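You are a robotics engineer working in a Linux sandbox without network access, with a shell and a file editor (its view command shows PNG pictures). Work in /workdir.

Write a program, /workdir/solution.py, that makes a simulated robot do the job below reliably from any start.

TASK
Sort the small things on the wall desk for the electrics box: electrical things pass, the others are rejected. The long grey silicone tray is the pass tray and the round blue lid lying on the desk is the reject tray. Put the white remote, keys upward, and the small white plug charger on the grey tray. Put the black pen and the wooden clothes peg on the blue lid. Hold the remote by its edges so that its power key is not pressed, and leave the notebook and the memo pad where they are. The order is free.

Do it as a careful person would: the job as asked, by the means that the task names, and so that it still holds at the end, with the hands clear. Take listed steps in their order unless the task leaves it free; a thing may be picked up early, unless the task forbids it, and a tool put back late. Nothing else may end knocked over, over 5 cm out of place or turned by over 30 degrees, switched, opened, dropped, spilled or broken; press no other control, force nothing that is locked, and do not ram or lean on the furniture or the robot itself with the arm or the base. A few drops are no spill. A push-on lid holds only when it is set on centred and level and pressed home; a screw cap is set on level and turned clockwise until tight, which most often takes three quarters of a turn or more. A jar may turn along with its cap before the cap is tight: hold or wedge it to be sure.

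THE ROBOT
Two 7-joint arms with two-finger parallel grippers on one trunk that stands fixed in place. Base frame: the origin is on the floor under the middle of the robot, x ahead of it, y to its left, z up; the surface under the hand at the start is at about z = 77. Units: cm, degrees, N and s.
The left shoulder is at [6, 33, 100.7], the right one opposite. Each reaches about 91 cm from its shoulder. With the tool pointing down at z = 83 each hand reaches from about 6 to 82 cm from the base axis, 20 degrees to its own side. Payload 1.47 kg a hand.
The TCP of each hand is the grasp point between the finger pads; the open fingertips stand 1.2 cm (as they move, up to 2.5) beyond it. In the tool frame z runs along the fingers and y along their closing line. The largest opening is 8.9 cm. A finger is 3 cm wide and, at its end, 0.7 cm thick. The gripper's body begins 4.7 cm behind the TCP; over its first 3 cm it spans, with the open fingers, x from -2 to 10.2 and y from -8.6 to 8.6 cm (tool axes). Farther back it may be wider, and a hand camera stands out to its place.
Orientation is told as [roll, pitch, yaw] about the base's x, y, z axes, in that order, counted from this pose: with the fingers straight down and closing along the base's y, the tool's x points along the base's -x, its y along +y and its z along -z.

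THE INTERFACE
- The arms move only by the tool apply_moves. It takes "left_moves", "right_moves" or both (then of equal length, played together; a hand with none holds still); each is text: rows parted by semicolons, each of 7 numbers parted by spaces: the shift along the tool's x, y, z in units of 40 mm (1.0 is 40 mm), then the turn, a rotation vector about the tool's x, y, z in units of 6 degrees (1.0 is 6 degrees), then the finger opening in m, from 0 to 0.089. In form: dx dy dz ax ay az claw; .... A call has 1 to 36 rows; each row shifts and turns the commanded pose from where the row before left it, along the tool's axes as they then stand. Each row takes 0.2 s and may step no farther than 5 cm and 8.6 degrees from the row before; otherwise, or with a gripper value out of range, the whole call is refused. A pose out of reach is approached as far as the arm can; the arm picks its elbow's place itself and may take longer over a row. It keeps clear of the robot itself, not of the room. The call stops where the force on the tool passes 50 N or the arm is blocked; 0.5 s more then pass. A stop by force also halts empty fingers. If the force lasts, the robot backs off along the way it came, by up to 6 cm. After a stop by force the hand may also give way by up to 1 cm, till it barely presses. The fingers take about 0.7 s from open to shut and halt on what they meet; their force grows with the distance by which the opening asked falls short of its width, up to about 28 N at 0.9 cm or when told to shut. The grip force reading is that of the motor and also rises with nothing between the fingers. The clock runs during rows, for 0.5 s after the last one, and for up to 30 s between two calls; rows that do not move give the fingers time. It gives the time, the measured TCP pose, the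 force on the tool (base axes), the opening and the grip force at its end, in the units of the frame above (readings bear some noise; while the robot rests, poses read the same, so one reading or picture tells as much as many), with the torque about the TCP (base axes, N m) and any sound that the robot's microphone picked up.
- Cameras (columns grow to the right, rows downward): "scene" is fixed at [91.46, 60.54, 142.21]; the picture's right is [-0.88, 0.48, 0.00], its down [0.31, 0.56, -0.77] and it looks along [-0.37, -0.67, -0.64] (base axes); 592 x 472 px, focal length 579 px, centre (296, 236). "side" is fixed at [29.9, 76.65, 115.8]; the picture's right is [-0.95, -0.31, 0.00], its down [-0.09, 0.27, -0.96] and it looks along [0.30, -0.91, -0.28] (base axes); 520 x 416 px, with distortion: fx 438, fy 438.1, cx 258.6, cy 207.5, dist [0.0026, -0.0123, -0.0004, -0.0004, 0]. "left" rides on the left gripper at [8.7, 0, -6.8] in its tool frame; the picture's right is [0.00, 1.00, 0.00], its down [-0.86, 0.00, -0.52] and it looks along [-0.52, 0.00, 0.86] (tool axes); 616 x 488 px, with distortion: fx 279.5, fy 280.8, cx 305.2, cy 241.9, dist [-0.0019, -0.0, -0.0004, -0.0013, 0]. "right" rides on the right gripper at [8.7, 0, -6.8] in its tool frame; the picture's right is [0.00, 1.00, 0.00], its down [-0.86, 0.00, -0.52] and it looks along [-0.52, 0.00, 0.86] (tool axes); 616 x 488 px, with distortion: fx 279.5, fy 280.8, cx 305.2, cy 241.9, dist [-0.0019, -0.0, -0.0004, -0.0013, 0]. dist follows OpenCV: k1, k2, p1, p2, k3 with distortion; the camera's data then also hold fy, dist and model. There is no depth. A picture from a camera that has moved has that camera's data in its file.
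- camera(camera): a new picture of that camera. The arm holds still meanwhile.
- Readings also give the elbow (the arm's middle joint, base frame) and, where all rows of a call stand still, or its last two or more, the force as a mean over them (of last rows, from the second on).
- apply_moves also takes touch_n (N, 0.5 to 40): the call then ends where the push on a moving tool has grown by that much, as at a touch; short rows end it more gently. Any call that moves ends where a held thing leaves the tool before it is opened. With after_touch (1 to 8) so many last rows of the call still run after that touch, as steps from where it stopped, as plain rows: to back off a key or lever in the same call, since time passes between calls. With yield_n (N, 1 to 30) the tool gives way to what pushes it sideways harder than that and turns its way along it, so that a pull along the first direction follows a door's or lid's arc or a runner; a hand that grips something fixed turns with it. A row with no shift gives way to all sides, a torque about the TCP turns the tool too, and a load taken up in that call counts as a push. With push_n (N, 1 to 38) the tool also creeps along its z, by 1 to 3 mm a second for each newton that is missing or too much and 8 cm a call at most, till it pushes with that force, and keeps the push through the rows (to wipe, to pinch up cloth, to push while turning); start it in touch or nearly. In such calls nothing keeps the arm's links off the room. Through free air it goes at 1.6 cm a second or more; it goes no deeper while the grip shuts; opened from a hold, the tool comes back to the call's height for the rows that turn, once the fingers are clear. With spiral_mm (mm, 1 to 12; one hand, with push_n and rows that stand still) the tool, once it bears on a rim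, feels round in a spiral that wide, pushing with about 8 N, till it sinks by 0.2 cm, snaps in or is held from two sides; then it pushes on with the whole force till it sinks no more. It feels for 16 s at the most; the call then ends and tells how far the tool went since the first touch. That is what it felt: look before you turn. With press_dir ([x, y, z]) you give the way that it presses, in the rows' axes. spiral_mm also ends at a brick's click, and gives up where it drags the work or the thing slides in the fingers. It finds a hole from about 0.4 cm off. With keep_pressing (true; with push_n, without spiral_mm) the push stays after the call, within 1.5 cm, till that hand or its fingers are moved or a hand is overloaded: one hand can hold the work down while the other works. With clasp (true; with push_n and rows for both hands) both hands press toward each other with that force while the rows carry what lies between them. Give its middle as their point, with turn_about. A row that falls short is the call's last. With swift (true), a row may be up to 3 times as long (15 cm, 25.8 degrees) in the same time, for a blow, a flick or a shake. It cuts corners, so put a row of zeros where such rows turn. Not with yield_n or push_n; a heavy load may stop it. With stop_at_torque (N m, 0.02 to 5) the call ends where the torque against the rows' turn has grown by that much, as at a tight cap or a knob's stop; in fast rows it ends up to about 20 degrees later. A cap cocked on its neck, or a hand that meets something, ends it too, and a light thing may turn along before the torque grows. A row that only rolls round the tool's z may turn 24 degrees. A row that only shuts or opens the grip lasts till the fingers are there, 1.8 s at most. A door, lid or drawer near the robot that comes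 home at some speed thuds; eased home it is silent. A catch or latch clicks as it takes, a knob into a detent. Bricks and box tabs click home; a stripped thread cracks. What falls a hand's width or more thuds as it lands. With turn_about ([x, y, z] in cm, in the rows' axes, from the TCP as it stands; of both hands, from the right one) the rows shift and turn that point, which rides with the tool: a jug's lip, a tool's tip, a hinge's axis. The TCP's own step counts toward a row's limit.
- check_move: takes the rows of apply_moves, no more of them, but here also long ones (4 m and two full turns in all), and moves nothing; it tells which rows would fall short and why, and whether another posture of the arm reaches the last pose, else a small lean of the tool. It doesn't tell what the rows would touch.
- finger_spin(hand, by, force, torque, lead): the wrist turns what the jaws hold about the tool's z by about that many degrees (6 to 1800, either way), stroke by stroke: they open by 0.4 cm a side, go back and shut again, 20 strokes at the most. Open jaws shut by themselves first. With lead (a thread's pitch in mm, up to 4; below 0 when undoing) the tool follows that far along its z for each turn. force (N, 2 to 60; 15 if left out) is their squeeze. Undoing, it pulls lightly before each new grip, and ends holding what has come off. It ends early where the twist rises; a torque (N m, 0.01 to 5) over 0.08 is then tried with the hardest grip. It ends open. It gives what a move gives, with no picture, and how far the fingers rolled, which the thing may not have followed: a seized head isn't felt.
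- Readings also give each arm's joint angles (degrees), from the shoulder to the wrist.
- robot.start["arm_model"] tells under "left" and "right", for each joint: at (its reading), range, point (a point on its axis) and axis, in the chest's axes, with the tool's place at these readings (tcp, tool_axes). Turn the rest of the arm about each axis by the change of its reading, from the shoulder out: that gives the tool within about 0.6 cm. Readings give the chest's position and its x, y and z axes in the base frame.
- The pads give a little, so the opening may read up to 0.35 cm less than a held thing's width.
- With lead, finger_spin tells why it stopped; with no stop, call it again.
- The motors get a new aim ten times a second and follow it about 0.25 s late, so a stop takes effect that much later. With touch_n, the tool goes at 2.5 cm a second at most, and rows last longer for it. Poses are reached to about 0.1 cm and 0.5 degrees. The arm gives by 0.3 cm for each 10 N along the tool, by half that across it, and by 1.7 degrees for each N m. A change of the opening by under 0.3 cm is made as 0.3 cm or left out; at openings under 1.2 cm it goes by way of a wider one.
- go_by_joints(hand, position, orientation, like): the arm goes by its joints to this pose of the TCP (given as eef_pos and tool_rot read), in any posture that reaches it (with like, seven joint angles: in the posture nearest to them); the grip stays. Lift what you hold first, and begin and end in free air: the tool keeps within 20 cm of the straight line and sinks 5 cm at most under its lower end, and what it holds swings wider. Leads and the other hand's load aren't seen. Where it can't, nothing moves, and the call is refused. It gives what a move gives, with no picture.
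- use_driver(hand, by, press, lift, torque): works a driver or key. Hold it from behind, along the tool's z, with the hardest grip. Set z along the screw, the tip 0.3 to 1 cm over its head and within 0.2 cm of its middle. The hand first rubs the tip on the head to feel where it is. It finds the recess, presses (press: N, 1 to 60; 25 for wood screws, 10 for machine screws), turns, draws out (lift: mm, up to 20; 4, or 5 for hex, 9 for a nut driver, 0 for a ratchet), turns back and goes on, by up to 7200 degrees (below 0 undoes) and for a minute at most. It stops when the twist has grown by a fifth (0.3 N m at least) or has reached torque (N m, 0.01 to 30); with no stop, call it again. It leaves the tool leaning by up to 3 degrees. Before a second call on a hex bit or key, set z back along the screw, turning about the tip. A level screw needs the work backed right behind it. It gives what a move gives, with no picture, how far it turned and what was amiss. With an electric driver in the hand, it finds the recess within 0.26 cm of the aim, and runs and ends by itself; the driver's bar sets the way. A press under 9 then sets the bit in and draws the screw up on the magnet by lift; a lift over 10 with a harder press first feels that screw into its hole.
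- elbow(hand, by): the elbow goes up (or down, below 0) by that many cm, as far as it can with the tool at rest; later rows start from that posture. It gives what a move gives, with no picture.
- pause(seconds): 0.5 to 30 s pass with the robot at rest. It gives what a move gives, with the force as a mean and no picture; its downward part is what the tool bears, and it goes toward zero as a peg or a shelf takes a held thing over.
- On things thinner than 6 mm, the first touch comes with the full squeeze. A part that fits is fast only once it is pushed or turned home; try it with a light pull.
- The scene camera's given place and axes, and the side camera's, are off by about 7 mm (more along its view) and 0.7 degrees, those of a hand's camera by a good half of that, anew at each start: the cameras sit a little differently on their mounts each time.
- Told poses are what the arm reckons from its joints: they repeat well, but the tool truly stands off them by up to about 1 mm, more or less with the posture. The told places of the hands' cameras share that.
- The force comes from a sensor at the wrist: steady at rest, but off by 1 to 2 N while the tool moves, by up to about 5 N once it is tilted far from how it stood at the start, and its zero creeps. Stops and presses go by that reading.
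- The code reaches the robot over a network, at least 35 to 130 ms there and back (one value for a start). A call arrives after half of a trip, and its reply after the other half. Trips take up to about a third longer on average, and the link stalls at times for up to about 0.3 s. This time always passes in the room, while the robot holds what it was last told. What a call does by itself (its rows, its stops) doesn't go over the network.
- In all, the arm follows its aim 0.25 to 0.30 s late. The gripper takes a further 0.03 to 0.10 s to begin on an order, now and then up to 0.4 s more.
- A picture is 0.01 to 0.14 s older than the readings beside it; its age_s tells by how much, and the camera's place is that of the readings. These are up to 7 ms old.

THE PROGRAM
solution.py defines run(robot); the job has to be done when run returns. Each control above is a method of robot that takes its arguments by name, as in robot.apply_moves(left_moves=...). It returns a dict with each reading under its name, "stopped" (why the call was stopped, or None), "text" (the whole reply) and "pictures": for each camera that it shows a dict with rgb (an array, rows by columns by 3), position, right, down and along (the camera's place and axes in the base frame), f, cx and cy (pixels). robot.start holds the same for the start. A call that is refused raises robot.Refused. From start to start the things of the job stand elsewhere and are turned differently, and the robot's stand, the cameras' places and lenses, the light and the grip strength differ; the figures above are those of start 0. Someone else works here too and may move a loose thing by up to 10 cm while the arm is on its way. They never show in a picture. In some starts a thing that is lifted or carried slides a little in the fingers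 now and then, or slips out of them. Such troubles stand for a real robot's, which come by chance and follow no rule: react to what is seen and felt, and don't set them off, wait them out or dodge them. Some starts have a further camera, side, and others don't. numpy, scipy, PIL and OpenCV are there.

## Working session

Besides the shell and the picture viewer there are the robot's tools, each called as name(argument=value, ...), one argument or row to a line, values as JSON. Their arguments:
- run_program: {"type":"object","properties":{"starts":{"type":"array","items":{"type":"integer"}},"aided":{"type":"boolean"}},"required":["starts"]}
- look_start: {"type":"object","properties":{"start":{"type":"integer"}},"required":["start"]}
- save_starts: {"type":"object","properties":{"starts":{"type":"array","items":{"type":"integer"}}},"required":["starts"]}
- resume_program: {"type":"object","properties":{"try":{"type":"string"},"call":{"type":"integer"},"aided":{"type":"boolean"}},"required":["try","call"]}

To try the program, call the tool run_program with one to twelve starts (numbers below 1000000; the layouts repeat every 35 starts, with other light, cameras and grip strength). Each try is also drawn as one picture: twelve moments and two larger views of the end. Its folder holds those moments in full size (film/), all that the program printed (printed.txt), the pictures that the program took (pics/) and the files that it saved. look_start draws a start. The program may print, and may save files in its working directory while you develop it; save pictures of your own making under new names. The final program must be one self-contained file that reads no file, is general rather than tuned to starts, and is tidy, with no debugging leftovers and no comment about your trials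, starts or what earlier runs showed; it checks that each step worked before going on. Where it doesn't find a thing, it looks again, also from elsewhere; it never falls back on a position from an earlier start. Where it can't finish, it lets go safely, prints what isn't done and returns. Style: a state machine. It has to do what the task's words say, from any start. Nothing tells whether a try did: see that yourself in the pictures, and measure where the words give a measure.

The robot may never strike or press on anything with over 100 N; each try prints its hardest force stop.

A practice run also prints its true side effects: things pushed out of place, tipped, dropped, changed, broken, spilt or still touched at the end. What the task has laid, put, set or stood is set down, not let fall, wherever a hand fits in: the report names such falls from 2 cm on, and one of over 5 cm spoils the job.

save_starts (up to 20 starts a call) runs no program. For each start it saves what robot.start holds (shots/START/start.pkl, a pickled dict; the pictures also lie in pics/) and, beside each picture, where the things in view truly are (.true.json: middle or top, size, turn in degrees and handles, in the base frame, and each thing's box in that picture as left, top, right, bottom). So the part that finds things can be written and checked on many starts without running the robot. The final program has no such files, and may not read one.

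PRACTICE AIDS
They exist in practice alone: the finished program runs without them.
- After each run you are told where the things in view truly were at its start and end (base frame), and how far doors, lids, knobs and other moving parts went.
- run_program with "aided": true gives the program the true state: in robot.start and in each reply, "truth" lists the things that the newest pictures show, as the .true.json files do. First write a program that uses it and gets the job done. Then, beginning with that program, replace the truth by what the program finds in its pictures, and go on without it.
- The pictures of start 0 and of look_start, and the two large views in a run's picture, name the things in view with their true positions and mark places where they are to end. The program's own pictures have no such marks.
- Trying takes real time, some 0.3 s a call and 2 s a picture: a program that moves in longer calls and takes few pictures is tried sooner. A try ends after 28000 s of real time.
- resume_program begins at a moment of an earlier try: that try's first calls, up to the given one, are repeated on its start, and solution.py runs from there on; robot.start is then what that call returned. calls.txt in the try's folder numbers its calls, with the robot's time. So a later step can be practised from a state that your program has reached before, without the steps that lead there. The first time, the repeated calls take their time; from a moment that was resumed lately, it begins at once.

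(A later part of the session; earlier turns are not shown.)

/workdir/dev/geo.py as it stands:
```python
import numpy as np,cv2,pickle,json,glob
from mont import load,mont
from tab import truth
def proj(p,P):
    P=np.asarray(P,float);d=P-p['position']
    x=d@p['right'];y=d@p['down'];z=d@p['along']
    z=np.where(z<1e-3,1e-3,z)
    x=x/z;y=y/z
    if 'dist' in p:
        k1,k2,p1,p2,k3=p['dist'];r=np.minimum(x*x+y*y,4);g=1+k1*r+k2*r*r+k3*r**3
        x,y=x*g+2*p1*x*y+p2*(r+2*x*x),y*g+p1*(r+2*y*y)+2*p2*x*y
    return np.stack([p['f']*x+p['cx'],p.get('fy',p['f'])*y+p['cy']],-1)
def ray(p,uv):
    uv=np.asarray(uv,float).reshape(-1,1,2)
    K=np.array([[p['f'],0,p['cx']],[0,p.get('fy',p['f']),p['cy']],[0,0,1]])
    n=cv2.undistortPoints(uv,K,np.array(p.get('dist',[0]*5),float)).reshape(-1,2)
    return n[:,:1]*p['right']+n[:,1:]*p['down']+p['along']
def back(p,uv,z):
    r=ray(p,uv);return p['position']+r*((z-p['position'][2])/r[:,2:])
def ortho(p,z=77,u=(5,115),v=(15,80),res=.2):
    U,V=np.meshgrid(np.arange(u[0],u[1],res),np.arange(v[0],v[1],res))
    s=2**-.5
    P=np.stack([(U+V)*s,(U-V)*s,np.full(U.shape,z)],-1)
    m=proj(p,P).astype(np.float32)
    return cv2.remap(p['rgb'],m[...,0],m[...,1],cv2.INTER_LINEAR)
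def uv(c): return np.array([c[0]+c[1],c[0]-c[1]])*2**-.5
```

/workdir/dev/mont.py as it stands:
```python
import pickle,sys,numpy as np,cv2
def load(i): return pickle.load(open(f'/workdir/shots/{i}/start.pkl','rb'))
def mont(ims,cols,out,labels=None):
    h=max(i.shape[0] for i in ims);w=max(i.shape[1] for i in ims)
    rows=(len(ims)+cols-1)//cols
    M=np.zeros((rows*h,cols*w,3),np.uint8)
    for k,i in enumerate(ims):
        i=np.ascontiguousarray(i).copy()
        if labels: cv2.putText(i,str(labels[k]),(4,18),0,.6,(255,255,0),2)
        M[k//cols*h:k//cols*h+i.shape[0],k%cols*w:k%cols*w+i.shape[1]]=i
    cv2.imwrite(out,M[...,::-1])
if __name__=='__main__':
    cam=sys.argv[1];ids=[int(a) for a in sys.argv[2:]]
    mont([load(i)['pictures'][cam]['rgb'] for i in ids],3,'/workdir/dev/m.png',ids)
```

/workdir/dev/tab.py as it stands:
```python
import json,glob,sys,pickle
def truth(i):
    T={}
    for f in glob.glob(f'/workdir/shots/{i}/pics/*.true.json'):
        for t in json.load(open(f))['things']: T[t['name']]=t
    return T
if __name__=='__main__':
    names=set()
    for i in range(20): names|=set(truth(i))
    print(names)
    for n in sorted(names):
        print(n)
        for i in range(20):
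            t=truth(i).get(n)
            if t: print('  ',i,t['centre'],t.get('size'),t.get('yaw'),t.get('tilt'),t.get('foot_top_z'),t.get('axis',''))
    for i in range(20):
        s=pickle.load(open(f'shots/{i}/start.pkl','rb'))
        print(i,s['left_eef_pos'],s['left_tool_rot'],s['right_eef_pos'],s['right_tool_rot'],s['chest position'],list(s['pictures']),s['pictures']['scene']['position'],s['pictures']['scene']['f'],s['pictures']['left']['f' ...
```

View /workdir/dev/m.png

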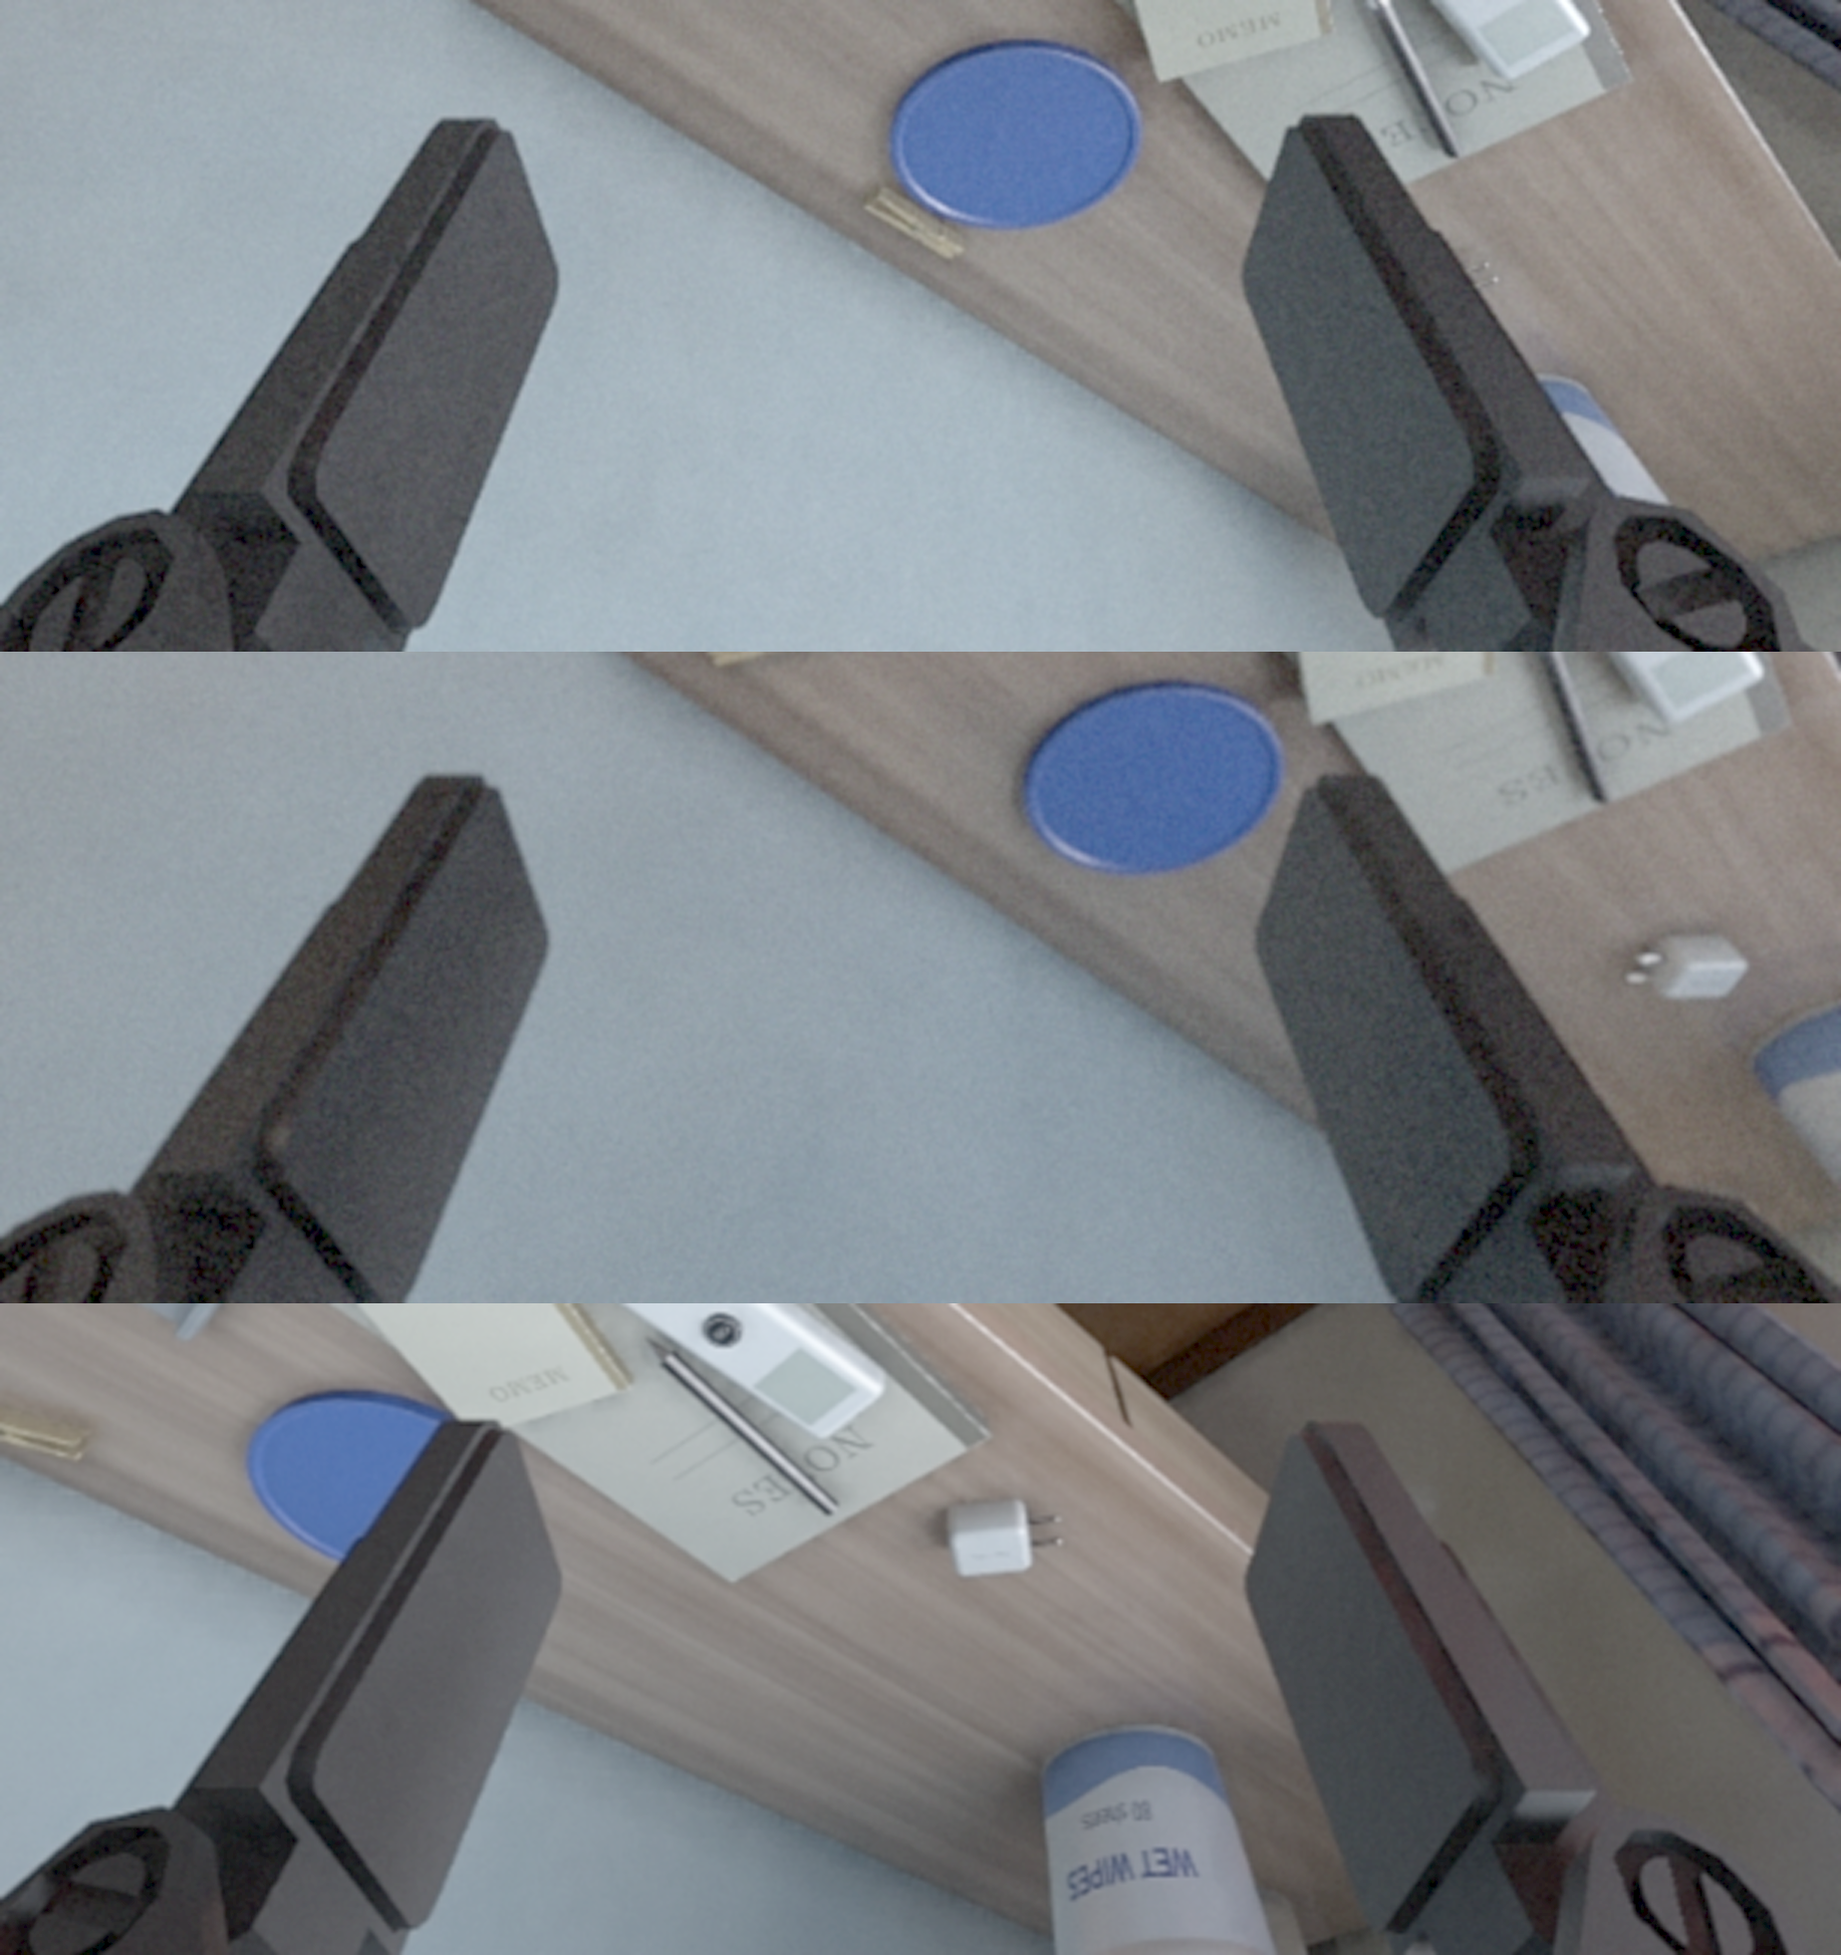

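```bash
mkdir -p /workdir/src; cd /workdir/src; cat > a_model.py <<'E'
"""Sort the small things on the wall desk onto the pass tray and the reject lid.

Things are found by fitting their outlines to camera pictures, grasps are chosen
by a search over hand tilts against a model of the room, and a state machine
checks each step.  Lengths are in cm, angles in degrees, all in the base frame.
"""
import itertools
from dataclasses import dataclass, replace
from enum import Enum, auto

import cv2
import numpy as np
from scipy.spatial.transform import Rotation

# ---------------------------------------------------------------- the job

GOALS = {"pen": "lid", "peg": "lid", "remote": "tray", "charger": "tray"}
HANDS = ("left", "right")

DESK_Z = 77.0
DESK_DEPTH = 45.0
SHELF_Z = 131.0
SHELF_DEPTH = 24.0


@dataclass(frozen=True)
class Shape:
    """A flat-lying thing: a rounded block, and how it differs from its ground."""
    length: float
    width: float
    height: float
    corner: float
    colour: tuple             # weights of log red, green, blue in which it is high
    contrast: float           # the step in that colour that counts as an edge
    floor: float = 0.0        # height of the inner floor, if it has a rim
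    rim: float = 0.0          # width of that rim
    prongs: float = 0.0       # length of what stands out ahead of the block


SHAPES = {
    "lid": Shape(14.6, 14.6, 0.95, 7.3, (-1, 0, 1), 0.5, floor=0.3, rim=0.55),
    "tray": Shape(29.6, 14.0, 1.2, 0.1, (-1, 0, 1), 0.18, floor=0.4, rim=0.9),
    "notebook": Shape(27.0, 19.0, 1.2, 0.1, (-1, 1.2, 0), 0.12),
    "memo": Shape(12.5, 9.0, 0.8, 0.1, (0, 1, 0), 0.12),
    "remote": Shape(15.0, 4.8, 1.9, 0.7, (0, 0, 1), 0.2),
    "charger": Shape(4.5, 3.6, 2.4, 0.5, (0, 0, 1), 0.25, prongs=1.7),
    "pen": Shape(14.0, 1.0, 1.0, 0.1, (0, -0.5, -0.5), 0.4),
    "peg": Shape(7.2, 1.5, 1.0, 0.1, (0, 1, -1), 0.12),
    "tub": Shape(13.8, 13.8, 13.5, 6.9, (-1, 0, 1), 0.2),
}
SUPPORTS = ("lid", "tray", "notebook", "memo")

# ---------------------------------------------------------------- geometry

FINGERS_DOWN = np.diag([1.0, -1.0, -1.0])
READING_ZERO = np.diag([-1.0, 1.0, -1.0])
UP = np.array([0.0, 0.0, 1.0])


def heading(yaw):
    """The level unit vector (x, y) for a yaw."""
    yaw = np.radians(yaw)
    return np.stack([np.cos(yaw), np.sin(yaw)], -1)


def bearing(vector):
    return np.degrees(np.arctan2(vector[..., 1], vector[..., 0]))


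def wrap(angle, period=360.0):
    return (angle + period / 2) % period - period / 2


def turned(points, yaw):
    """Points (x, y) turned about the vertical."""
    return points[..., :1] * heading(yaw) + points[..., 1:2] * heading(yaw + 90)


def with_z(points, z):
    z = np.broadcast_to(z, points.shape[:-1])
    return np.concatenate([points, z[..., None]], -1)


def grid(*values):
    """All combinations of the given values, one a row."""
    return np.stack(np.meshgrid(*values, indexing="ij"), -1).reshape(-1, len(values)).astype(float)


def span(limit, step):
    """Values from -limit to limit."""
    count = int(round(limit / step))
    return np.arange(-count, count + 1) * step


def tool_axes(poses):
    """The tool's axes as columns.  A pose is x, y, z, yaw, pitch, roll: the yaw
    points to the hand's camera, and a pitch swings the fingers that way."""
    poses = np.asarray(poses, float)
    angles = (poses[..., [3, 5, 4]] * [1, 1, -1]).reshape(-1, 3)
    axes = Rotation.from_euler("ZXY", angles, degrees=True).as_matrix() @ FINGERS_DOWN
    return axes.reshape(poses.shape[:-1] + (3, 3))


def carried(points, poses):
    """Tool-frame points in the base frame, for one pose or many."""
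    return points @ np.swapaxes(tool_axes(poses), -1, -2) + poses[..., None, :3]


def shifted(poses, shift):
    poses = np.array(poses, float)
    poses[..., :3] += shift
    return poses


def backed(poses, distance):
    """The pose drawn back along the fingers."""
    return shifted(poses, -distance * tool_axes(poses)[..., 2])


@dataclass(frozen=True)
class Thing:
    """Where a thing lies: its middle, its underside and the way its head points."""
    name: str
    xy: np.ndarray
    z: float
    yaw: float
    error: float = 0.0

    @property
    def shape(self):
        return SHAPES[self.name]

    @property
    def top(self):
        return self.z + self.shape.height

    def local(self, points):
        return turned(points[..., :2] - self.xy, -self.yaw)

    def distance(self, points):
        """Level distance of points from the outline, negative inside."""
        shape = self.shape
        half = np.array([shape.length + shape.prongs, shape.width]) / 2 - shape.corner
        beyond = np.abs(self.local(points) - [shape.prongs / 2, 0]) - half
        return (np.linalg.norm(np.maximum(beyond, 0), axis=-1)
                + np.minimum(beyond.max(-1), 0) - shape.corner)

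    def footprint(self):
        return self.xy + turned(footprint(self.shape), self.yaw)


def footprint(shape):
    """Points over a thing's underside, in its own frame."""
    ends = -shape.length / 2, shape.length / 2 + shape.prongs
    return grid(np.linspace(*ends, 2 + int(shape.length)), np.linspace(-0.5, 0.5, 3) * shape.width)


@dataclass(frozen=True)
class Wall:
    """The line where the desk meets the wall; the yaw points into the wall."""
    yaw: float
    offset: float
    error: float = 0.0

    def distance(self, points):
        return self.offset - points[..., :2] @ heading(self.yaw)


class Room:
    """What is known of the desk and the things on it."""

    def __init__(self):
        self.wall = None
        self.things = {}

    def others(self, name):
        return [thing for thing in self.things.values() if thing.name != name]

    def support(self, name, xy):
        """The height on which the named thing rests at that place."""
        below = SUPPORTS[:SUPPORTS.index(name)] if name in SUPPORTS else SUPPORTS
        height = DESK_Z
        if name == "memo" or name in GOALS:
            for thing in self.others(name):
                if thing.name in below and thing.distance(xy) < 0:
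                    height = max(height, thing.z + (thing.shape.floor or thing.shape.height))
        return height

    def clearance(self, points, radii=0.0, ignore=None):
        """For each set of balls, the least level distance to anything as high as they."""
        radii = np.broadcast_to(radii, points.shape[:-1])
        low = points[..., 2] - radii
        to_wall = self.wall.distance(points)
        room = to_wall - np.where(points[..., 2] + radii > SHELF_Z, SHELF_DEPTH, 0)
        room[low < DESK_Z] = -1.0
        for thing in self.others(ignore):
            near = low < thing.top
            gap = thing.distance(points[near])
            if thing.shape.rim:
                over_floor = low[near] > thing.z + thing.shape.floor
                gap = np.where(over_floor, np.maximum(gap, -gap - thing.shape.rim), gap)
            room[near] = np.minimum(room[near], gap)
        return (room - radii).min(-1)


# ---------------------------------------------------------------- the hand

WIDE_OPEN = 8.9
FINGER_HALF = 1.5
LINK = 5.5                    # the links on which the fingers swing
WRIST_BACK, WRIST_ASIDE, WRIST_RADIUS = 24.7, 7.6, 8.0
ARM_LENGTH = 64.85            # from the shoulder to the wrist, stretched
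WRIST_LIMIT = 160.0
CAMERA_PLACE = np.array([8.7, 0.0, -6.8])
CAMERA_AIM = np.array([-0.52, 0.0, 0.854])


def link_angle(gap):
    return np.arcsin((gap / 2 - 0.9) / LINK)


def finger_reach(gap):
    """How far the fingertips stand beyond the tool's point at an opening."""
    return 1.2 + LINK * (np.cos(link_angle(gap)) - np.cos(link_angle(WIDE_OPEN)))


def finger_points(gap):
    """Points on both fingers, in the tool frame."""
    across = np.linspace(-FINGER_HALF, FINGER_HALF, 5)
    profile = [(0, 0), (0.7, 0), (0, -0.8), (0.75, -0.8), (0, -1.7), (1.35, -1.7), (1.4, -3.2)]
    return np.array([(x, side * (gap / 2 + y), finger_reach(gap) + z)
                     for x in across for side in (-1, 1) for y, z in profile])


def body_points(gap):
    """The corners of the knuckles, the housing, the camera and the flange."""
    swing = link_angle(gap) + np.radians(23)
    knuckle = 4.07 + 5.2 * np.sin(swing), -9.9 + 5.2 * np.cos(swing)
    quarter = [(0.8, *knuckle), (1.5, gap / 2 + 2.0, finger_reach(gap) - 5.0), (2.0, 0, -4.7),
               (2.0, 4.6, -4.7), (1.8, 5.3, -6.0), (2.4, 5.2, -10.0), (3.0, 4.6, -15.0),
               (1.2, 5.5, -17.5), (2.7, 2.7, -22.0), (2.7, 2.7, -29.0), (3.8, 0, -29.0)]
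    half = [(-5.6, 1.8, -8.2), (-5.6, 1.8, -13.0), (10.3, 1.6, -6.3), (11.0, 1.6, -9.5),
            (7.2, 1.6, -7.0)]
    half += [(side * x, y, z) for x, y, z in quarter for side in (-1, 1)]
    return np.array([(x, side * y, z) for x, y, z in half for side in (-1, 1)])


class Arm:
    """What one arm can reach, and the room that its hand takes up."""

    def __init__(self, name, start):
        model = start["arm_model"][name]
        self.name = name
        self.shoulder = (np.array(start["chest position"])
                         + np.array(model["point"][0]) @ np.array(start["chest axes"]))
        self.wrist_sign = -np.sign(np.dot(model["axis"][6], model["tool_axes"][2]))

    def wrist(self, poses):
        """Where the wrist stands when it is as near to the shoulder as it can be."""
        along = tool_axes(poses)[..., 2]
        hub = poses[..., :3] - WRIST_BACK * along
        aside = self.shoulder - hub
        aside -= along * np.sum(aside * along, -1, keepdims=True)
        return hub + WRIST_ASIDE * aside / np.linalg.norm(aside, axis=-1, keepdims=True)

    def slack(self, poses):
        """How much farther the arm could stretch at these poses."""
        return ARM_LENGTH - np.linalg.norm(self.wrist(poses) - self.shoulder, axis=-1)

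    def twist(self, poses):
        """How far the hand is turned from the middle of its wrist's range."""
        return poses[..., 3] - bearing(poses[..., :3] - self.shoulder)

    def unwound(self, poses, near=0.0):
        """The same poses, with the yaw counted so that the twist is nearest to `near`."""
        poses = np.array(poses, float)
        poses[..., 3] -= 360 * np.round((self.twist(poses) - near) / 360)
        return poses

    def clearance(self, room, poses, gap, ignore=None):
        fingers = room.clearance(carried(finger_points(gap), poses), 0.0, ignore)
        body = room.clearance(carried(body_points(gap), poses), 0.3)
        wrist = room.clearance(self.wrist(poses)[..., None, :], WRIST_RADIUS)
        return np.minimum(fingers, np.minimum(body, wrist))

    def strain(self, poses):
        """A cost for poses near the arm's limits; infinite beyond them."""
        slack, twist = self.slack(poses), np.abs(self.twist(poses))
        cost = 0.5 * np.maximum(3.0 - slack, 0) ** 2 + 0.02 * np.maximum(twist - 90, 0)
        return np.where((slack > 0.3) & (twist < WRIST_LIMIT), cost, np.inf)
E
cat > c_plan.py <<'E'


# ---------------------------------------------------------------- planning

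HOVER = 6.0                   # how far back from a grasp the hand takes its last look
TIP_CLEAR = 0.1               # fingertips above the support while they shut
LEAST_ROOM = 0.15
PAD_POINTS = grid(np.linspace(-FINGER_HALF, FINGER_HALF, 16), -np.arange(0.05, 3.0, 0.1))


@dataclass(frozen=True)
class Grip:
    """A way to take a thing between the fingers."""
    width: float
    openings: tuple           # to come down with, the roomiest first
    shifts: tuple             # (place along the thing, cost)
    turn: float = 0.0         # 0: by its sides, 90: by its ends
    rolls: tuple = (0,)
    cost: float = 0.0


ROLLS = (0, -5, 5, -10, 10, -15, 15, -20, 20)
GRIPS = {
    "pen": [Grip(1.0, (2.8, 2.0), ((0, 0), (-1.2, 1.5), (1.2, 1.5), (-2.4, 5), (2.4, 5)),
                 rolls=ROLLS[:5])],
    "peg": [Grip(1.4, (3.2, 2.4), ((0.8, 0), (0, 0.5), (1.8, 0.7), (-1.2, 2.0)), rolls=ROLLS),
            Grip(7.2, (WIDE_OPEN,), ((0, 0),), turn=90, cost=5.0)],
    "remote": [Grip(4.8, (6.8, 5.7), ((0, 0), (-1.0, 3), (1.0, 3)))],
    "charger": [Grip(3.6, (6.0, 4.7), ((0, 0), (-0.8, 1.5), (0.8, 1.5)), rolls=ROLLS[:5]),
                Grip(6.2, (8.4,), ((0.85, 0),), turn=90, rolls=ROLLS[:5], cost=6.0)],
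}


@dataclass(frozen=True)
class Grasp:
    arm: Arm
    thing: Thing
    grip: Grip
    pose: np.ndarray
    opening: float
    sink: float               # how far a rolled hand comes down while it shuts
    cost: float

    def moved_to(self, spots):
        """The hand's poses that put the held thing at spots (x, y, z, yaw)."""
        turn = spots[..., 3] - self.thing.yaw
        poses = np.broadcast_to(self.pose, spots.shape[:-1] + (6,)).copy()
        poses[..., :2] = spots[..., :2] + turned(self.pose[:2] - self.thing.xy, turn)
        poses[..., 2] += spots[..., 2] - self.thing.z - self.sink
        poses[..., 3] += turn
        return self.arm.unwound(poses)

    def load(self):
        """The held thing's underside, in the tool frame."""
        underside = with_z(self.thing.footprint(), self.thing.z + self.sink)
        return (underside - self.pose[:3]) @ tool_axes(self.pose)


def crowding(clearance, wanted):
    """A cost for having less room than wanted; infinite for too little."""
    lack = np.maximum(1 - clearance / wanted, 0)
    return np.where(clearance > LEAST_ROOM, 6.0 * lack ** 2, np.inf)


def stance(shape, grip, opening, pitch, roll):
    """For a tilt of the hand at yaw 0: the tool's point from the middle of the
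    gripped patch's foot, the sink, and the smaller of the two pads' patches."""
    pose = np.array([0, 0, 0, 0, pitch, roll], float)
    lowest = [carried(finger_points(gap), pose)[:, 2].min() for gap in (opening, grip.width)]
    height = TIP_CLEAR - min(lowest)
    sink = max(lowest[1] - lowest[0], 0.0)
    patches, middles = [], []
    for side in (-1, 1):
        pad = np.insert(PAD_POINTS + [0, finger_reach(grip.width)], 1, side * grip.width / 2, axis=1)
        pad = carried(pad, pose)
        weight = np.clip((0.9 * shape.height - (pad[:, 2] + height - sink)) / 0.1, 1e-9, 1)
        patches.append(0.02 * weight.sum())
        middles.append(weight @ pad[:, :2] / weight.sum())
    return np.append(-np.mean(middles, 0), height), sink, min(patches)


def grasps(room, arm, thing):
    """Every feasible grasp of a thing by one arm."""
    found = []
    for grip in GRIPS[thing.name]:
        for rank, opening in enumerate(grip.openings):
            rows = []
            for pitch, roll in itertools.product(range(-35, 60, 5), grip.rolls):
                offset, sink, patch = stance(thing.shape, grip, opening, pitch, roll)
                if patch < 0.04:
                    continue
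                cost = grip.cost + rank + (pitch / 25) ** 2 + (roll / 10) ** 2 + 0.1 / patch
                for flip, (shift, extra) in itertools.product((0, 180), grip.shifts):
                    yaw = thing.yaw + grip.turn + flip
                    xy = thing.xy + shift * heading(thing.yaw) + turned(offset, yaw)
                    rows.append((*xy, thing.z + offset[2], yaw, pitch, roll, sink, cost + extra))
            rows = np.array(rows)
            poses, costs = arm.unwound(rows[:, :6]), rows[:, 7]
            costs += np.maximum(arm.strain(poses), arm.strain(shifted(poses, 3 * UP)))
            keep = np.isfinite(costs)
            poses, sinks, costs = poses[keep], rows[keep, 6], costs[keep]
            costs += crowding(np.min([arm.clearance(room, backed(poses, back), opening, thing.name)
                                      for back in (0, 0.7, 2.5, HOVER)], 0), 0.9)
            found += [Grasp(arm, thing, grip, pose, opening, sink, cost)
                      for pose, sink, cost in zip(poses, sinks, costs) if np.isfinite(cost)]
    return found


def tray_spots(room, name):
    """Places (x, y, yaw) for a thing on its tray, and a cost for each."""
    tray = room.things[GOALS[name]]
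    yaws = np.arange(0, 360, 10.0)
    if tray.name == "lid":
        offsets = {"pen": [(0.45, 0)], "peg": grid((0, -0.8, 0.8), (-3.4, 3.4))}[name]
        spots = np.array([(*tray.xy + turned(np.array(offset), yaw), yaw)
                          for offset in offsets for yaw in yaws])
        return spots, 0.3 * np.abs(np.repeat(np.array(offsets)[:, 0], len(yaws)))
    inward = tray.yaw + 180 * (abs(wrap(tray.yaw - room.wall.yaw)) > 90)
    local = grid(span(10.5, 1.5), span(1.5, 1.5), yaws)
    spots = np.column_stack([tray.xy + turned(local, inward), inward + local[:, 2]])
    along = {"remote": -3.0, "charger": 9.0}[name]
    costs = 0.25 * np.abs(local[:, 0] - along) + 0.4 * np.abs(local[:, 1])
    costs += np.where(room.wall.distance(spots) < DESK_DEPTH - 6, 0, np.inf)
    inside = -tray.distance(underside(name, spots)).max(-1) - tray.shape.rim
    return spots, costs + crowding(inside - 0.4, 2.5)


def desk_spots(room, arms, name):
    """Bare places on the desk where both arms can work."""
    near = room.things["lid"].xy
    near = near + room.wall.distance(near) * heading(room.wall.yaw)
    local = grid(-np.arange(10, DESK_DEPTH - 6, 3.0), np.arange(-18, 45, 3.0), np.arange(0, 360, 30))
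    spots = np.column_stack([near + turned(local, room.wall.yaw), local[:, 2]])
    farthest = np.max([np.linalg.norm(spots[:, :2] - arm.shoulder[:2], axis=1) for arm in arms], 0)
    way = np.linalg.norm(spots[:, :2] - room.things[name].xy, axis=1)
    return spots, 0.3 * np.maximum(farthest - 72, 0) + 0.1 * way + np.where(way > 4, 0, np.inf)


def underside(name, spots):
    """A thing's footprint at each of several spots (x, y, yaw)."""
    return spots[:, None, :2] + turned(footprint(SHAPES[name]), spots[:, None, -1])


def free_spots(room, name, spots, costs, on):
    """Those spots where the thing lies clear of all but `on`, now as (x, y, z, yaw)."""
    outline = underside(name, spots)
    gaps = [other.distance(outline).min(-1) for other in room.others(name) if other is not on]
    costs = costs + crowding(np.min(gaps, 0) - 0.3, 2.0)
    keep = np.isfinite(costs)
    z = on.z + on.shape.floor if on else DESK_Z
    return np.insert(spots[keep], 2, z, axis=1), costs[keep]


def best_spot(room, grasp, spots, costs):
    """The cheapest of the spots for a held thing, with its cost."""
    arm, poses = grasp.arm, grasp.moved_to(spots)
    costs = costs + np.maximum(arm.strain(poses), arm.strain(shifted(poses, 3 * UP)))
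    costs += np.abs(poses[:, 3] - grasp.pose[3]) / 150
    order = np.argsort(costs)[:120]
    order = order[np.isfinite(costs[order])]
    if not len(order):
        return None, np.inf
    poses = shifted(poses[order], (0.05 + grasp.sink) * UP)
    room_left = np.min([arm.clearance(room, backed(poses, back), grasp.opening, grasp.thing.name)
                        for back in (0, 2.5, HOVER)], 0)
    costs = costs[order] + crowding(room_left, 1.2)
    return spots[order[costs.argmin()]], costs.min()


def best_transfer(room, candidates, spots, costs):
    """The grasp and the spot that are cheapest together, with their cost."""
    best = None, None, np.inf
    for grasp in sorted(candidates, key=lambda grasp: grasp.cost):
        if not len(spots) or grasp.cost + costs.min() >= best[2]:
            break
        spot, cost = best_spot(room, grasp, spots, costs)
        if grasp.cost + cost < best[2]:
            best = grasp, spot, grasp.cost + cost
    return best
E
cat > ../dev/tp.py <<'E'
import sys,time;sys.path.insert(0,'/workdir/dev')
from geo import load,truth,uv
exec(open('/workdir/src/a_model.py').read()+open('/workdir/src/c_plan.py').read())
NAMES={'air conditioner remote':('remote',90),'silicone iron rest':('tray',90),'pen':('pen',-90),'blue tub lid':('lid',0),'clothes peg':('peg',0),'plug charger':('charger',0),'notebook':('notebook',90),'memo pad':('memo',90),'wet wipes tub':('tub',0)}
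def tthing(t):
    n,dy=NAMES[t['name']];xy=np.array(t['centre'][:2]);yaw=t['yaw']+dy
    if n=='charger': xy=xy-.85*heading(yaw)
    if n=='peg': xy=xy+.38*heading(yaw+90)
    return Thing(n,xy,t['foot_top_z'][0],yaw)
WV={5:70.8,12:70.8,14:70.8,16:75.8}
def troom(i):
    T=truth(i);r=Room()
    for t in T.values():
        if t['name'] in NAMES: th=tthing(t);r.things[th.name]=th
    r.wall=Wall(-45,uv(T['right desk drawer']['centre'])[1]+28.4 if 'right desk drawer' in T else WV[i])
    return r
if __name__=='__main__':
  for i in range(20):
    r=troom(i);s=load(i);arms=[Arm(h,s) for h in HANDS]
    for n in GOALS:
        t0=time.time();th=r.things[n]
        c=[g for a in arms for g in grasps(r,a,th)]
        g,sp,cost=best_transfer(r,c,*free_spots(r,n,*tray_spots(r,n),r.things[GOALS[n]]))
        if g is None: print(i,n,'NONE',len(c),min([g.cost for g in c],default=None));continue
        p=g.moved_to(sp)
        print(i,n,g.arm.name,'turn',g.grip.turn,'open',g.opening,g.pose.round(1),'sink %.2f cost %.1f/%.1f slack %.1f %.1f'%(g.sink,g.cost,cost,g.arm.slack(g.pose),g.arm.slack(p)),'yaw->',p[3].round(),'wall %.1f'%r.wall.distance(th.xy),'t %.1f'%(time.time()-t0))
        r.things[n]=Thing(n,sp[:2],sp[2],sp[3])
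E
python3 ../dev/tp.py
```

```text
0 pen right turn 0.0 open 2.8 [65.1 10.5 81.2 35.  10.   5. ] sink 0.07 cost 0.6/0.8 slack 3.2 7.7 yaw-> 30.0 wall 32.3 t 0.5
0 peg right turn 90 open 8.9 [ 77.9 -15.9  79.3 137.  -20.    0. ] sink 0.00 cost 6.5/6.8 slack 2.8 4.8 yaw-> 120.0 wall 4.6 t 0.7
0 remote left turn 0.0 open 6.8 [57.6 11.  80.6 45.   0.   0. ] sink 0.00 cost 0.0/0.6 slack 16.1 17.3 yaw-> -45.0 wall 37.7 t 0.3
0 charger left turn 0.0 open 6.0 [ 84.   18.4  80.2 -54.   30.    5. ] sink 0.00 cost 1.9/4.5 slack 2.4 5.5 yaw-> -135.0 wall 23.8 t 0.8
1 pen right turn 0.0 open 2.8 [74.4  8.2 81.4 35.  30.   5. ] sink 0.07 cost 1.9/2.1 slack 3.7 6.3 yaw-> 30.0 wall 29.1 t 0.4
1 peg right turn 0.0 open 2.4 [ 69.2 -23.9  79.9  56.   15.    0. ] sink 0.00 cost 1.4/2.0 slack 12.6 2.9 yaw-> 30.0 wall 10.1 t 1.3
1 remote left turn 0.0 open 6.8 [67.   8.8 80.6 45.   0.   0. ] sink 0.00 cost 0.0/0.6 slack 6.6 9.2 yaw-> -45.0 wall 34.6 t 0.3
1 charger left turn 0.0 open 6.0 [79.6 27.4 79.9 14.  20.   0. ] sink 0.00 cost 0.7/4.5 slack 6.2 4.2 yaw-> -45.0 wall 38.6 t 1.3
2 pen right turn 0.0 open 2.8 [65.1 10.5 81.2 35.  10.   5. ] sink 0.07 cost 0.7/0.8 slack 3.1 7.6 yaw-> 30.0 wall 32.3 t 0.4
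2 peg right turn 0.0 open 2.4 [ 63.9 -24.1  79.6  21.    0.    0. ] sink 0.00 cost 1.0/1.4 slack 13.7 3.2 yaw-> 30.0 wall 8.8 t 1.0
2 remote left turn 0.0 open 6.8 [57.6 11.  80.6 45.   0.   0. ] sink 0.00 cost 0.0/0.6 slack 16.1 17.3 yaw-> -45.0 wall 37.7 t 0.3
2 charger left turn 0.0 open 6.0 [84.9 21.9 79.9  6.  25.   0. ] sink 0.00 cost 1.4/3.1 slack 2.1 4.0 yaw-> 45.0 wall 25.8 t 0.6
3 pen right turn 0.0 open 2.8 [64.9 10.7 81.2 35.  10.   5. ] sink 0.07 cost 0.6/0.8 slack 3.2 7.8 yaw-> 30.0 wall 32.6 t 0.5
3 peg right turn 0.0 open 3.2 [ 63.1 -27.7  80.1  51.    0.  -15. ] sink 0.19 cost 2.4/3.0 slack 19.3 4.8 yaw-> 30.0 wall 6.0 t 0.9
3 remote left turn 0.0 open 6.8 [57.4 11.2 80.6 45.   0.   0. ] sink 0.00 cost 0.0/0.6 slack 16.4 17.6 yaw-> -45.0 wall 38.0 t 0.3
3 charger left turn 0.0 open 6.0 [84.1 38.  79.9 12.  25.   0. ] sink 0.00 cost 1.0/2.7 slack 3.8 4.3 yaw-> 45.0 wall 37.8 t 0.6
4 pen right turn 0.0 open 2.8 [65.3 10.3 81.2 35.  10.   5. ] sink 0.07 cost 0.7/0.8 slack 3.1 7.5 yaw-> 30.0 wall 32.0 t 0.5
4 peg right turn 0.0 open 3.2 [ 63.8 -29.4  80.5  18.   30.  -15. ] sink 0.20 cost 5.5/5.7 slack 26.5 15.9 yaw-> 30.0 wall 4.1 t 0.8
4 remote left turn 0.0 open 6.8 [57.8 10.8 80.6 45.   0.   0. ] sink 0.00 cost 0.0/0.6 slack 15.9 17.0 yaw-> -45.0 wall 37.5 t 0.3
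4 charger left turn 90 open 8.4 [92.1 25.6 79.8 17.  55.  -5. ] sink 0.00 cost 12.7/14.0 slack 1.2 20.6 yaw-> -45.0 wall 22.6 t 0.7
5 pen right turn 0.0 open 2.8 [72.8 13.7 81.4 35.  30.   5. ] sink 0.07 cost 2.3/2.5 slack 2.2 6.4 yaw-> 30.0 wall 29.2 t 0.5
5 peg right turn 0.0 open 2.4 [ 62.7 -27.7  80.2  41.   15.  -10. ] sink 0.08 cost 2.6/3.1 slack 22.8 2.7 yaw-> 30.0 wall 6.4 t 1.2
5 remote left turn 0.0 open 6.8 [65.5 14.3 80.6 45.   0.   0. ] sink 0.00 cost 0.0/0.6 slack 9.9 14.0 yaw-> -45.0 wall 34.6 t 0.3
5 charger left turn 0.0 open 6.0 [ 81.2  39.5  80.2  80.   15.  -10. ] sink 0.00 cost 1.8/4.1 slack 2.2 5.1 yaw-> 45.0 wall 41.2 t 0.7
6 pen left turn 0.0 open 2.8 [64.  26.1 81.2 35.  10.   5. ] sink 0.07 cost 0.8/1.0 slack 15.4 3.6 yaw-> 30.0 wall 29.0 t 0.5
6 peg left turn 0.0 open 2.4 [ 58.  -14.7  80.2 114.  -15.  -10. ] sink 0.08 cost 6.0/6.8 slack 9.0 3.9 yaw-> 30.0 wall 3.2 t 1.7
6 remote left turn 0.0 open 6.8 [56.6 26.6 80.6 45.   0.   0. ] sink 0.00 cost 0.0/0.6 slack 21.2 28.7 yaw-> -45.0 wall 34.4 t 0.3
6 charger left turn 90 open 8.4 [ 90.7  37.6  80.2  35.   45.  -10. ] sink 0.00 cost 11.5/12.9 slack 1.5 31.3 yaw-> -45.0 wall 17.0 t 0.7
7 pen right turn 0.0 open 2.8 [66.2 14.2 81.3 35.  20.   5. ] sink 0.07 cost 1.2/1.3 slack 4.0 9.2 yaw-> 30.0 wall 29.1 t 0.6
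7 peg right turn 0.0 open 2.4 [ 62.1 -20.5  79.8  30.   10.    0. ] sink 0.00 cost 1.2/1.5 slack 18.9 6.7 yaw-> 30.0 wall 7.0 t 1.1
7 remote left turn 0.0 open 6.8 [58.7 14.6 80.6 45.   0.   0. ] sink 0.00 cost 0.0/0.6 slack 16.4 19.1 yaw-> -45.0 wall 34.5 t 0.3
7 charger left turn 0.0 open 6.0 [ 84.3  28.6  80.1 -36.   25.    5. ] sink 0.00 cost 1.3/3.3 slack 3.1 3.4 yaw-> 45.0 wall 25.9 t 0.7
8 pen right turn 0.0 open 2.8 [64.7 10.9 81.2 35.  10.   5. ] sink 0.07 cost 1.1/1.3 slack 3.3 7.8 yaw-> 30.0 wall 32.9 t 0.5
8 peg right turn 0.0 open 2.4 [ 60.4 -30.7  79.7 107.   -5.    0. ] sink 0.00 cost 1.4/2.5 slack 18.4 2.7 yaw-> 30.0 wall 6.9 t 1.4
8 remote left turn 0.0 open 6.8 [57.3 11.3 80.6 45.   0.   0. ] sink 0.00 cost 0.0/0.6 slack 16.5 17.8 yaw-> -45.0 wall 38.2 t 0.3
8 charger left turn 90 open 8.4 [86.2 27.7 79.9  2.  30.  -5. ] sink 0.00 cost 7.7/8.6 slack 3.4 17.5 yaw-> -45.0 wall 29.7 t 0.6
9 pen left turn 0.0 open 2.8 [65.7 17.2 81.3 35.  15.   5. ] sink 0.07 cost 0.8/1.3 slack 12.7 2.8 yaw-> -10.0 wall 31.6 t 0.7
9 peg right turn 0.0 open 2.4 [ 57.9 -23.1  79.7  97.    5.    0. ] sink 0.00 cost 1.1/2.3 slack 19.6 4.3 yaw-> -10.0 wall 7.8 t 2.5
9 remote left turn 0.0 open 6.8 [58.1 17.6 80.6 45.   0.   0. ] sink 0.00 cost 0.0/0.6 slack 17.9 21.7 yaw-> -45.0 wall 37.0 t 0.3
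9 charger left turn 0.0 open 6.0 [75.3 34.9 79.5  2.   0.   0. ] sink 0.00 cost 0.0/1.7 slack 3.1 9.7 yaw-> 45.0 wall 37.1 t 0.9
10 pen right turn 0.0 open 2.8 [65.1 10.5 81.2 35.  10.   5. ] sink 0.07 cost 0.6/0.8 slack 3.2 7.7 yaw-> 30.0 wall 32.3 t 0.5
10 peg right turn 0.0 open 3.2 [  65.9  -27.1   80.5 -114.    35.    15. ] sink 0.20 cost 8.5/9.6 slack 7.8 15.0 yaw-> 30.0 wall 3.8 t 0.9
10 remote left turn 0.0 open 6.8 [57.6 11.  80.6 45.   0.   0. ] sink 0.00 cost 0.0/0.6 slack 16.1 17.4 yaw-> -45.0 wall 37.7 t 0.3
10 charger left turn 0.0 open 6.0 [ 73.6  23.6  79.5 -80.    0.    0. ] sink 0.00 cost 0.0/1.8 slack 4.0 5.4 yaw-> -135.0 wall 35.3 t 1.0
11 pen left turn 0.0 open 2.8 [62.9 17.9 81.2 35.  10.   5. ] sink 0.07 cost 0.6/1.0 slack 14.3 3.0 yaw-> 0.0 wall 29.0 t 0.6
11 peg right turn 0.0 open 2.4 [ 61.7 -12.   79.7  97.    5.    0. ] sink 0.00 cost 1.1/2.0 slack 13.3 3.8 yaw-> 0.0 wall 9.2 t 2.1
11 remote right turn 0.0 open 6.8 [55.3 18.3 80.7 45.   5.   0. ] sink 0.00 cost 0.1/0.6 slack 3.3 27.5 yaw-> 129.0 wall 34.5 t 0.2
11 charger left turn 0.0 open 6.0 [84.4 44.9 79.9  2.  25.   0. ] sink 0.00 cost 1.0/2.7 slack 2.8 12.7 yaw-> 39.0 wall 32.4 t 0.6
12 pen right turn 0.0 open 2.8 [68.5  7.3 81.3 35.  15.   5. ] sink 0.07 cost 0.8/1.0 slack 4.0 7.0 yaw-> 30.0 wall 27.7 t 0.5
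12 peg right turn 0.0 open 2.4 [ 58.8 -27.7  79.7  41.    5.    0. ] sink 0.00 cost 1.1/1.5 slack 21.0 3.4 yaw-> 30.0 wall 9.7 t 1.0
12 remote left turn 0.0 open 6.8 [60.9  7.7 80.6 45.   0.   0. ] sink 0.00 cost 0.0/0.6 slack 11.8 12.6 yaw-> -45.0 wall 33.2 t 0.3
12 charger left turn 0.0 open 6.0 [ 78.5  23.   79.9  79.    0.  -10. ] sink 0.00 cost 1.0/3.3 slack 3.4 3.7 yaw-> 45.0 wall 31.4 t 1.0
13 pen right turn 0.0 open 2.8 [73.   6.8 81.4 35.  25.   5. ] sink 0.07 cost 1.5/1.6 slack 4.0 6.3 yaw-> 30.0 wall 29.1 t 0.5
13 peg right turn 0.0 open 2.4 [ 71.1 -27.6  80.  -82.   35.    0. ] sink 0.00 cost 3.3/4.3 slack 6.3 9.8 yaw-> 30.0 wall 6.3 t 2.2
13 remote left turn 0.0 open 6.8 [65.5  7.3 80.6 45.   0.   0. ] sink 0.00 cost 0.0/0.6 slack 7.4 9.3 yaw-> -45.0 wall 34.6 t 0.3
13 charger left turn 0.0 open 4.7 [ 88.6  26.3  80.2  44.   50.  -10. ] sink 0.02 cost 7.2/9.8 slack 1.5 4.2 yaw-> 25.0 wall 31.3 t 0.7
14 pen right turn 0.0 open 2.8 [69.7  6.1 81.3 35.  20.   5. ] sink 0.07 cost 1.2/1.7 slack 5.5 8.7 yaw-> 20.0 wall 26.0 t 0.5
14 peg right turn 0.0 open 2.4 [ 66.7 -25.5  80.2  -8.   35.   -5. ] sink 0.04 cost 4.0/4.4 slack 23.0 13.8 yaw-> 20.0 wall 5.3 t 0.9
14 remote left turn 0.0 open 6.8 [62.2  6.5 80.6 45.   0.   0. ] sink 0.00 cost 0.0/0.6 slack 10.1 10.9 yaw-> -45.0 wall 31.4 t 0.3
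14 charger left turn 90 open 8.4 [ 88.    9.   80.2  19.   50.  -10. ] sink 0.00 cost 12.9/14.2 slack 1.1 14.7 yaw-> -45.0 wall 13.8 t 0.5
15 pen right turn 0.0 open 2.8 [76.1 10.  81.4 35.  35.   5. ] sink 0.07 cost 2.5/2.6 slack 2.8 5.7 yaw-> 30.0 wall 29.1 t 0.5
15 peg right turn 0.0 open 2.4 [ 76.2 -20.5  80.1 -79.   25.    5. ] sink 0.04 cost 2.6/3.7 slack 2.5 3.7 yaw-> 30.0 wall 6.6 t 1.2
15 remote left turn 0.0 open 6.8 [68.8 10.6 80.6 45.   0.   0. ] sink 0.00 cost 0.0/0.6 slack 5.6 9.1 yaw-> -45.0 wall 34.6 t 0.2
15 charger left turn 0.0 open 4.7 [ 86.7  36.7  80.3  53.   35.  -10. ] sink 0.00 cost 4.4/7.0 slack 2.1 2.9 yaw-> 35.0 wall 40.2 t 0.9
16 pen right turn 0.0 open 2.8 [72.4  6.2 81.3 35.  20.   5. ] sink 0.07 cost 1.1/1.2 slack 3.1 5.4 yaw-> 30.0 wall 29.2 t 0.4
16 peg right turn 0.0 open 2.4 [ 69.  -27.9  80.  -48.   30.    0. ] sink 0.00 cost 3.1/3.9 slack 15.7 10.0 yaw-> 30.0 wall 7.1 t 2.0
16 remote left turn 0.0 open 6.8 [64.8  6.6 80.6 45.   0.   0. ] sink 0.00 cost 0.0/0.6 slack 7.8 9.2 yaw-> -45.0 wall 34.6 t 0.3
16 charger left turn 90 open 8.4 [87.2 26.1 80.  24.  35.  -5. ] sink 0.00 cost 8.3/9.6 slack 2.7 10.3 yaw-> -45.0 wall 31.6 t 0.5
17 pen right turn 0.0 open 2.8 [65.5 13.4 81.3 35.  15.   5. ] sink 0.07 cost 0.8/1.0 slack 3.1 8.4 yaw-> 30.0 wall 29.0 t 0.5
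17 peg left turn 0.0 open 2.4 [ 68.2 -19.1  80.1 -31.   45.   -5. ] sink 0.04 cost 5.3/6.0 slack 6.0 7.0 yaw-> 30.0 wall 3.3 t 1.5
17 remote left turn 0.0 open 6.8 [57.9 13.8 80.6 45.   0.   0. ] sink 0.00 cost 0.0/0.6 slack 16.9 19.2 yaw-> -45.0 wall 34.5 t 0.3
17 charger left turn 0.0 open 6.0 [ 86.   23.5  80.2 -38.   30.    5. ] sink 0.00 cost 1.9/3.9 slack 2.4 3.7 yaw-> 45.0 wall 21.0 t 0.6
18 pen left turn 0.0 open 2.8 [64.6 18.2 81.3 35.  15.   5. ] sink 0.07 cost 0.9/1.3 slack 14.1 3.4 yaw-> 0.0 wall 33.1 t 0.5
18 peg right turn 0.0 open 2.4 [ 64.4 -23.   80.1 106.  -20.   -5. ] sink 0.04 cost 2.2/4.3 slack 15.5 6.9 yaw-> 180.0 wall 4.5 t 1.7
18 remote left turn 0.0 open 6.8 [57.1 18.6 80.6 45.   0.   0. ] sink 0.00 cost 0.0/0.6 slack 19.1 23.2 yaw-> -45.0 wall 38.4 t 0.2
18 charger left turn 0.0 open 6.0 [ 81.2  41.4  80.  -19.   15.    5. ] sink 0.00 cost 0.6/2.4 slack 3.2 8.8 yaw-> 45.0 wall 37.4 t 0.7
19 pen right turn 0.0 open 2.8 [66.1  9.7 81.3 35.  20.   5. ] sink 0.07 cost 1.1/1.7 slack 6.7 11.3 yaw-> 20.0 wall 26.0 t 0.6
19 peg right turn 0.0 open 2.4 [ 63.4 -19.3  79.9  47.    5.   -5. ] sink 0.04 cost 1.4/1.9 slack 16.3 4.3 yaw-> 20.0 wall 7.0 t 1.2
19 remote left turn 0.0 open 6.8 [58.5 10.1 80.6 45.   0.   0. ] sink 0.00 cost 0.0/0.6 slack 14.9 16.0 yaw-> -45.0 wall 31.4 t 0.3
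19 charger left turn 0.0 open 6.0 [ 75.5  22.3  79.7 -84.   10.    0. ] sink 0.00 cost 0.2/1.9 slack 3.0 4.1 yaw-> -135.0 wall 27.9 t 0.9
```

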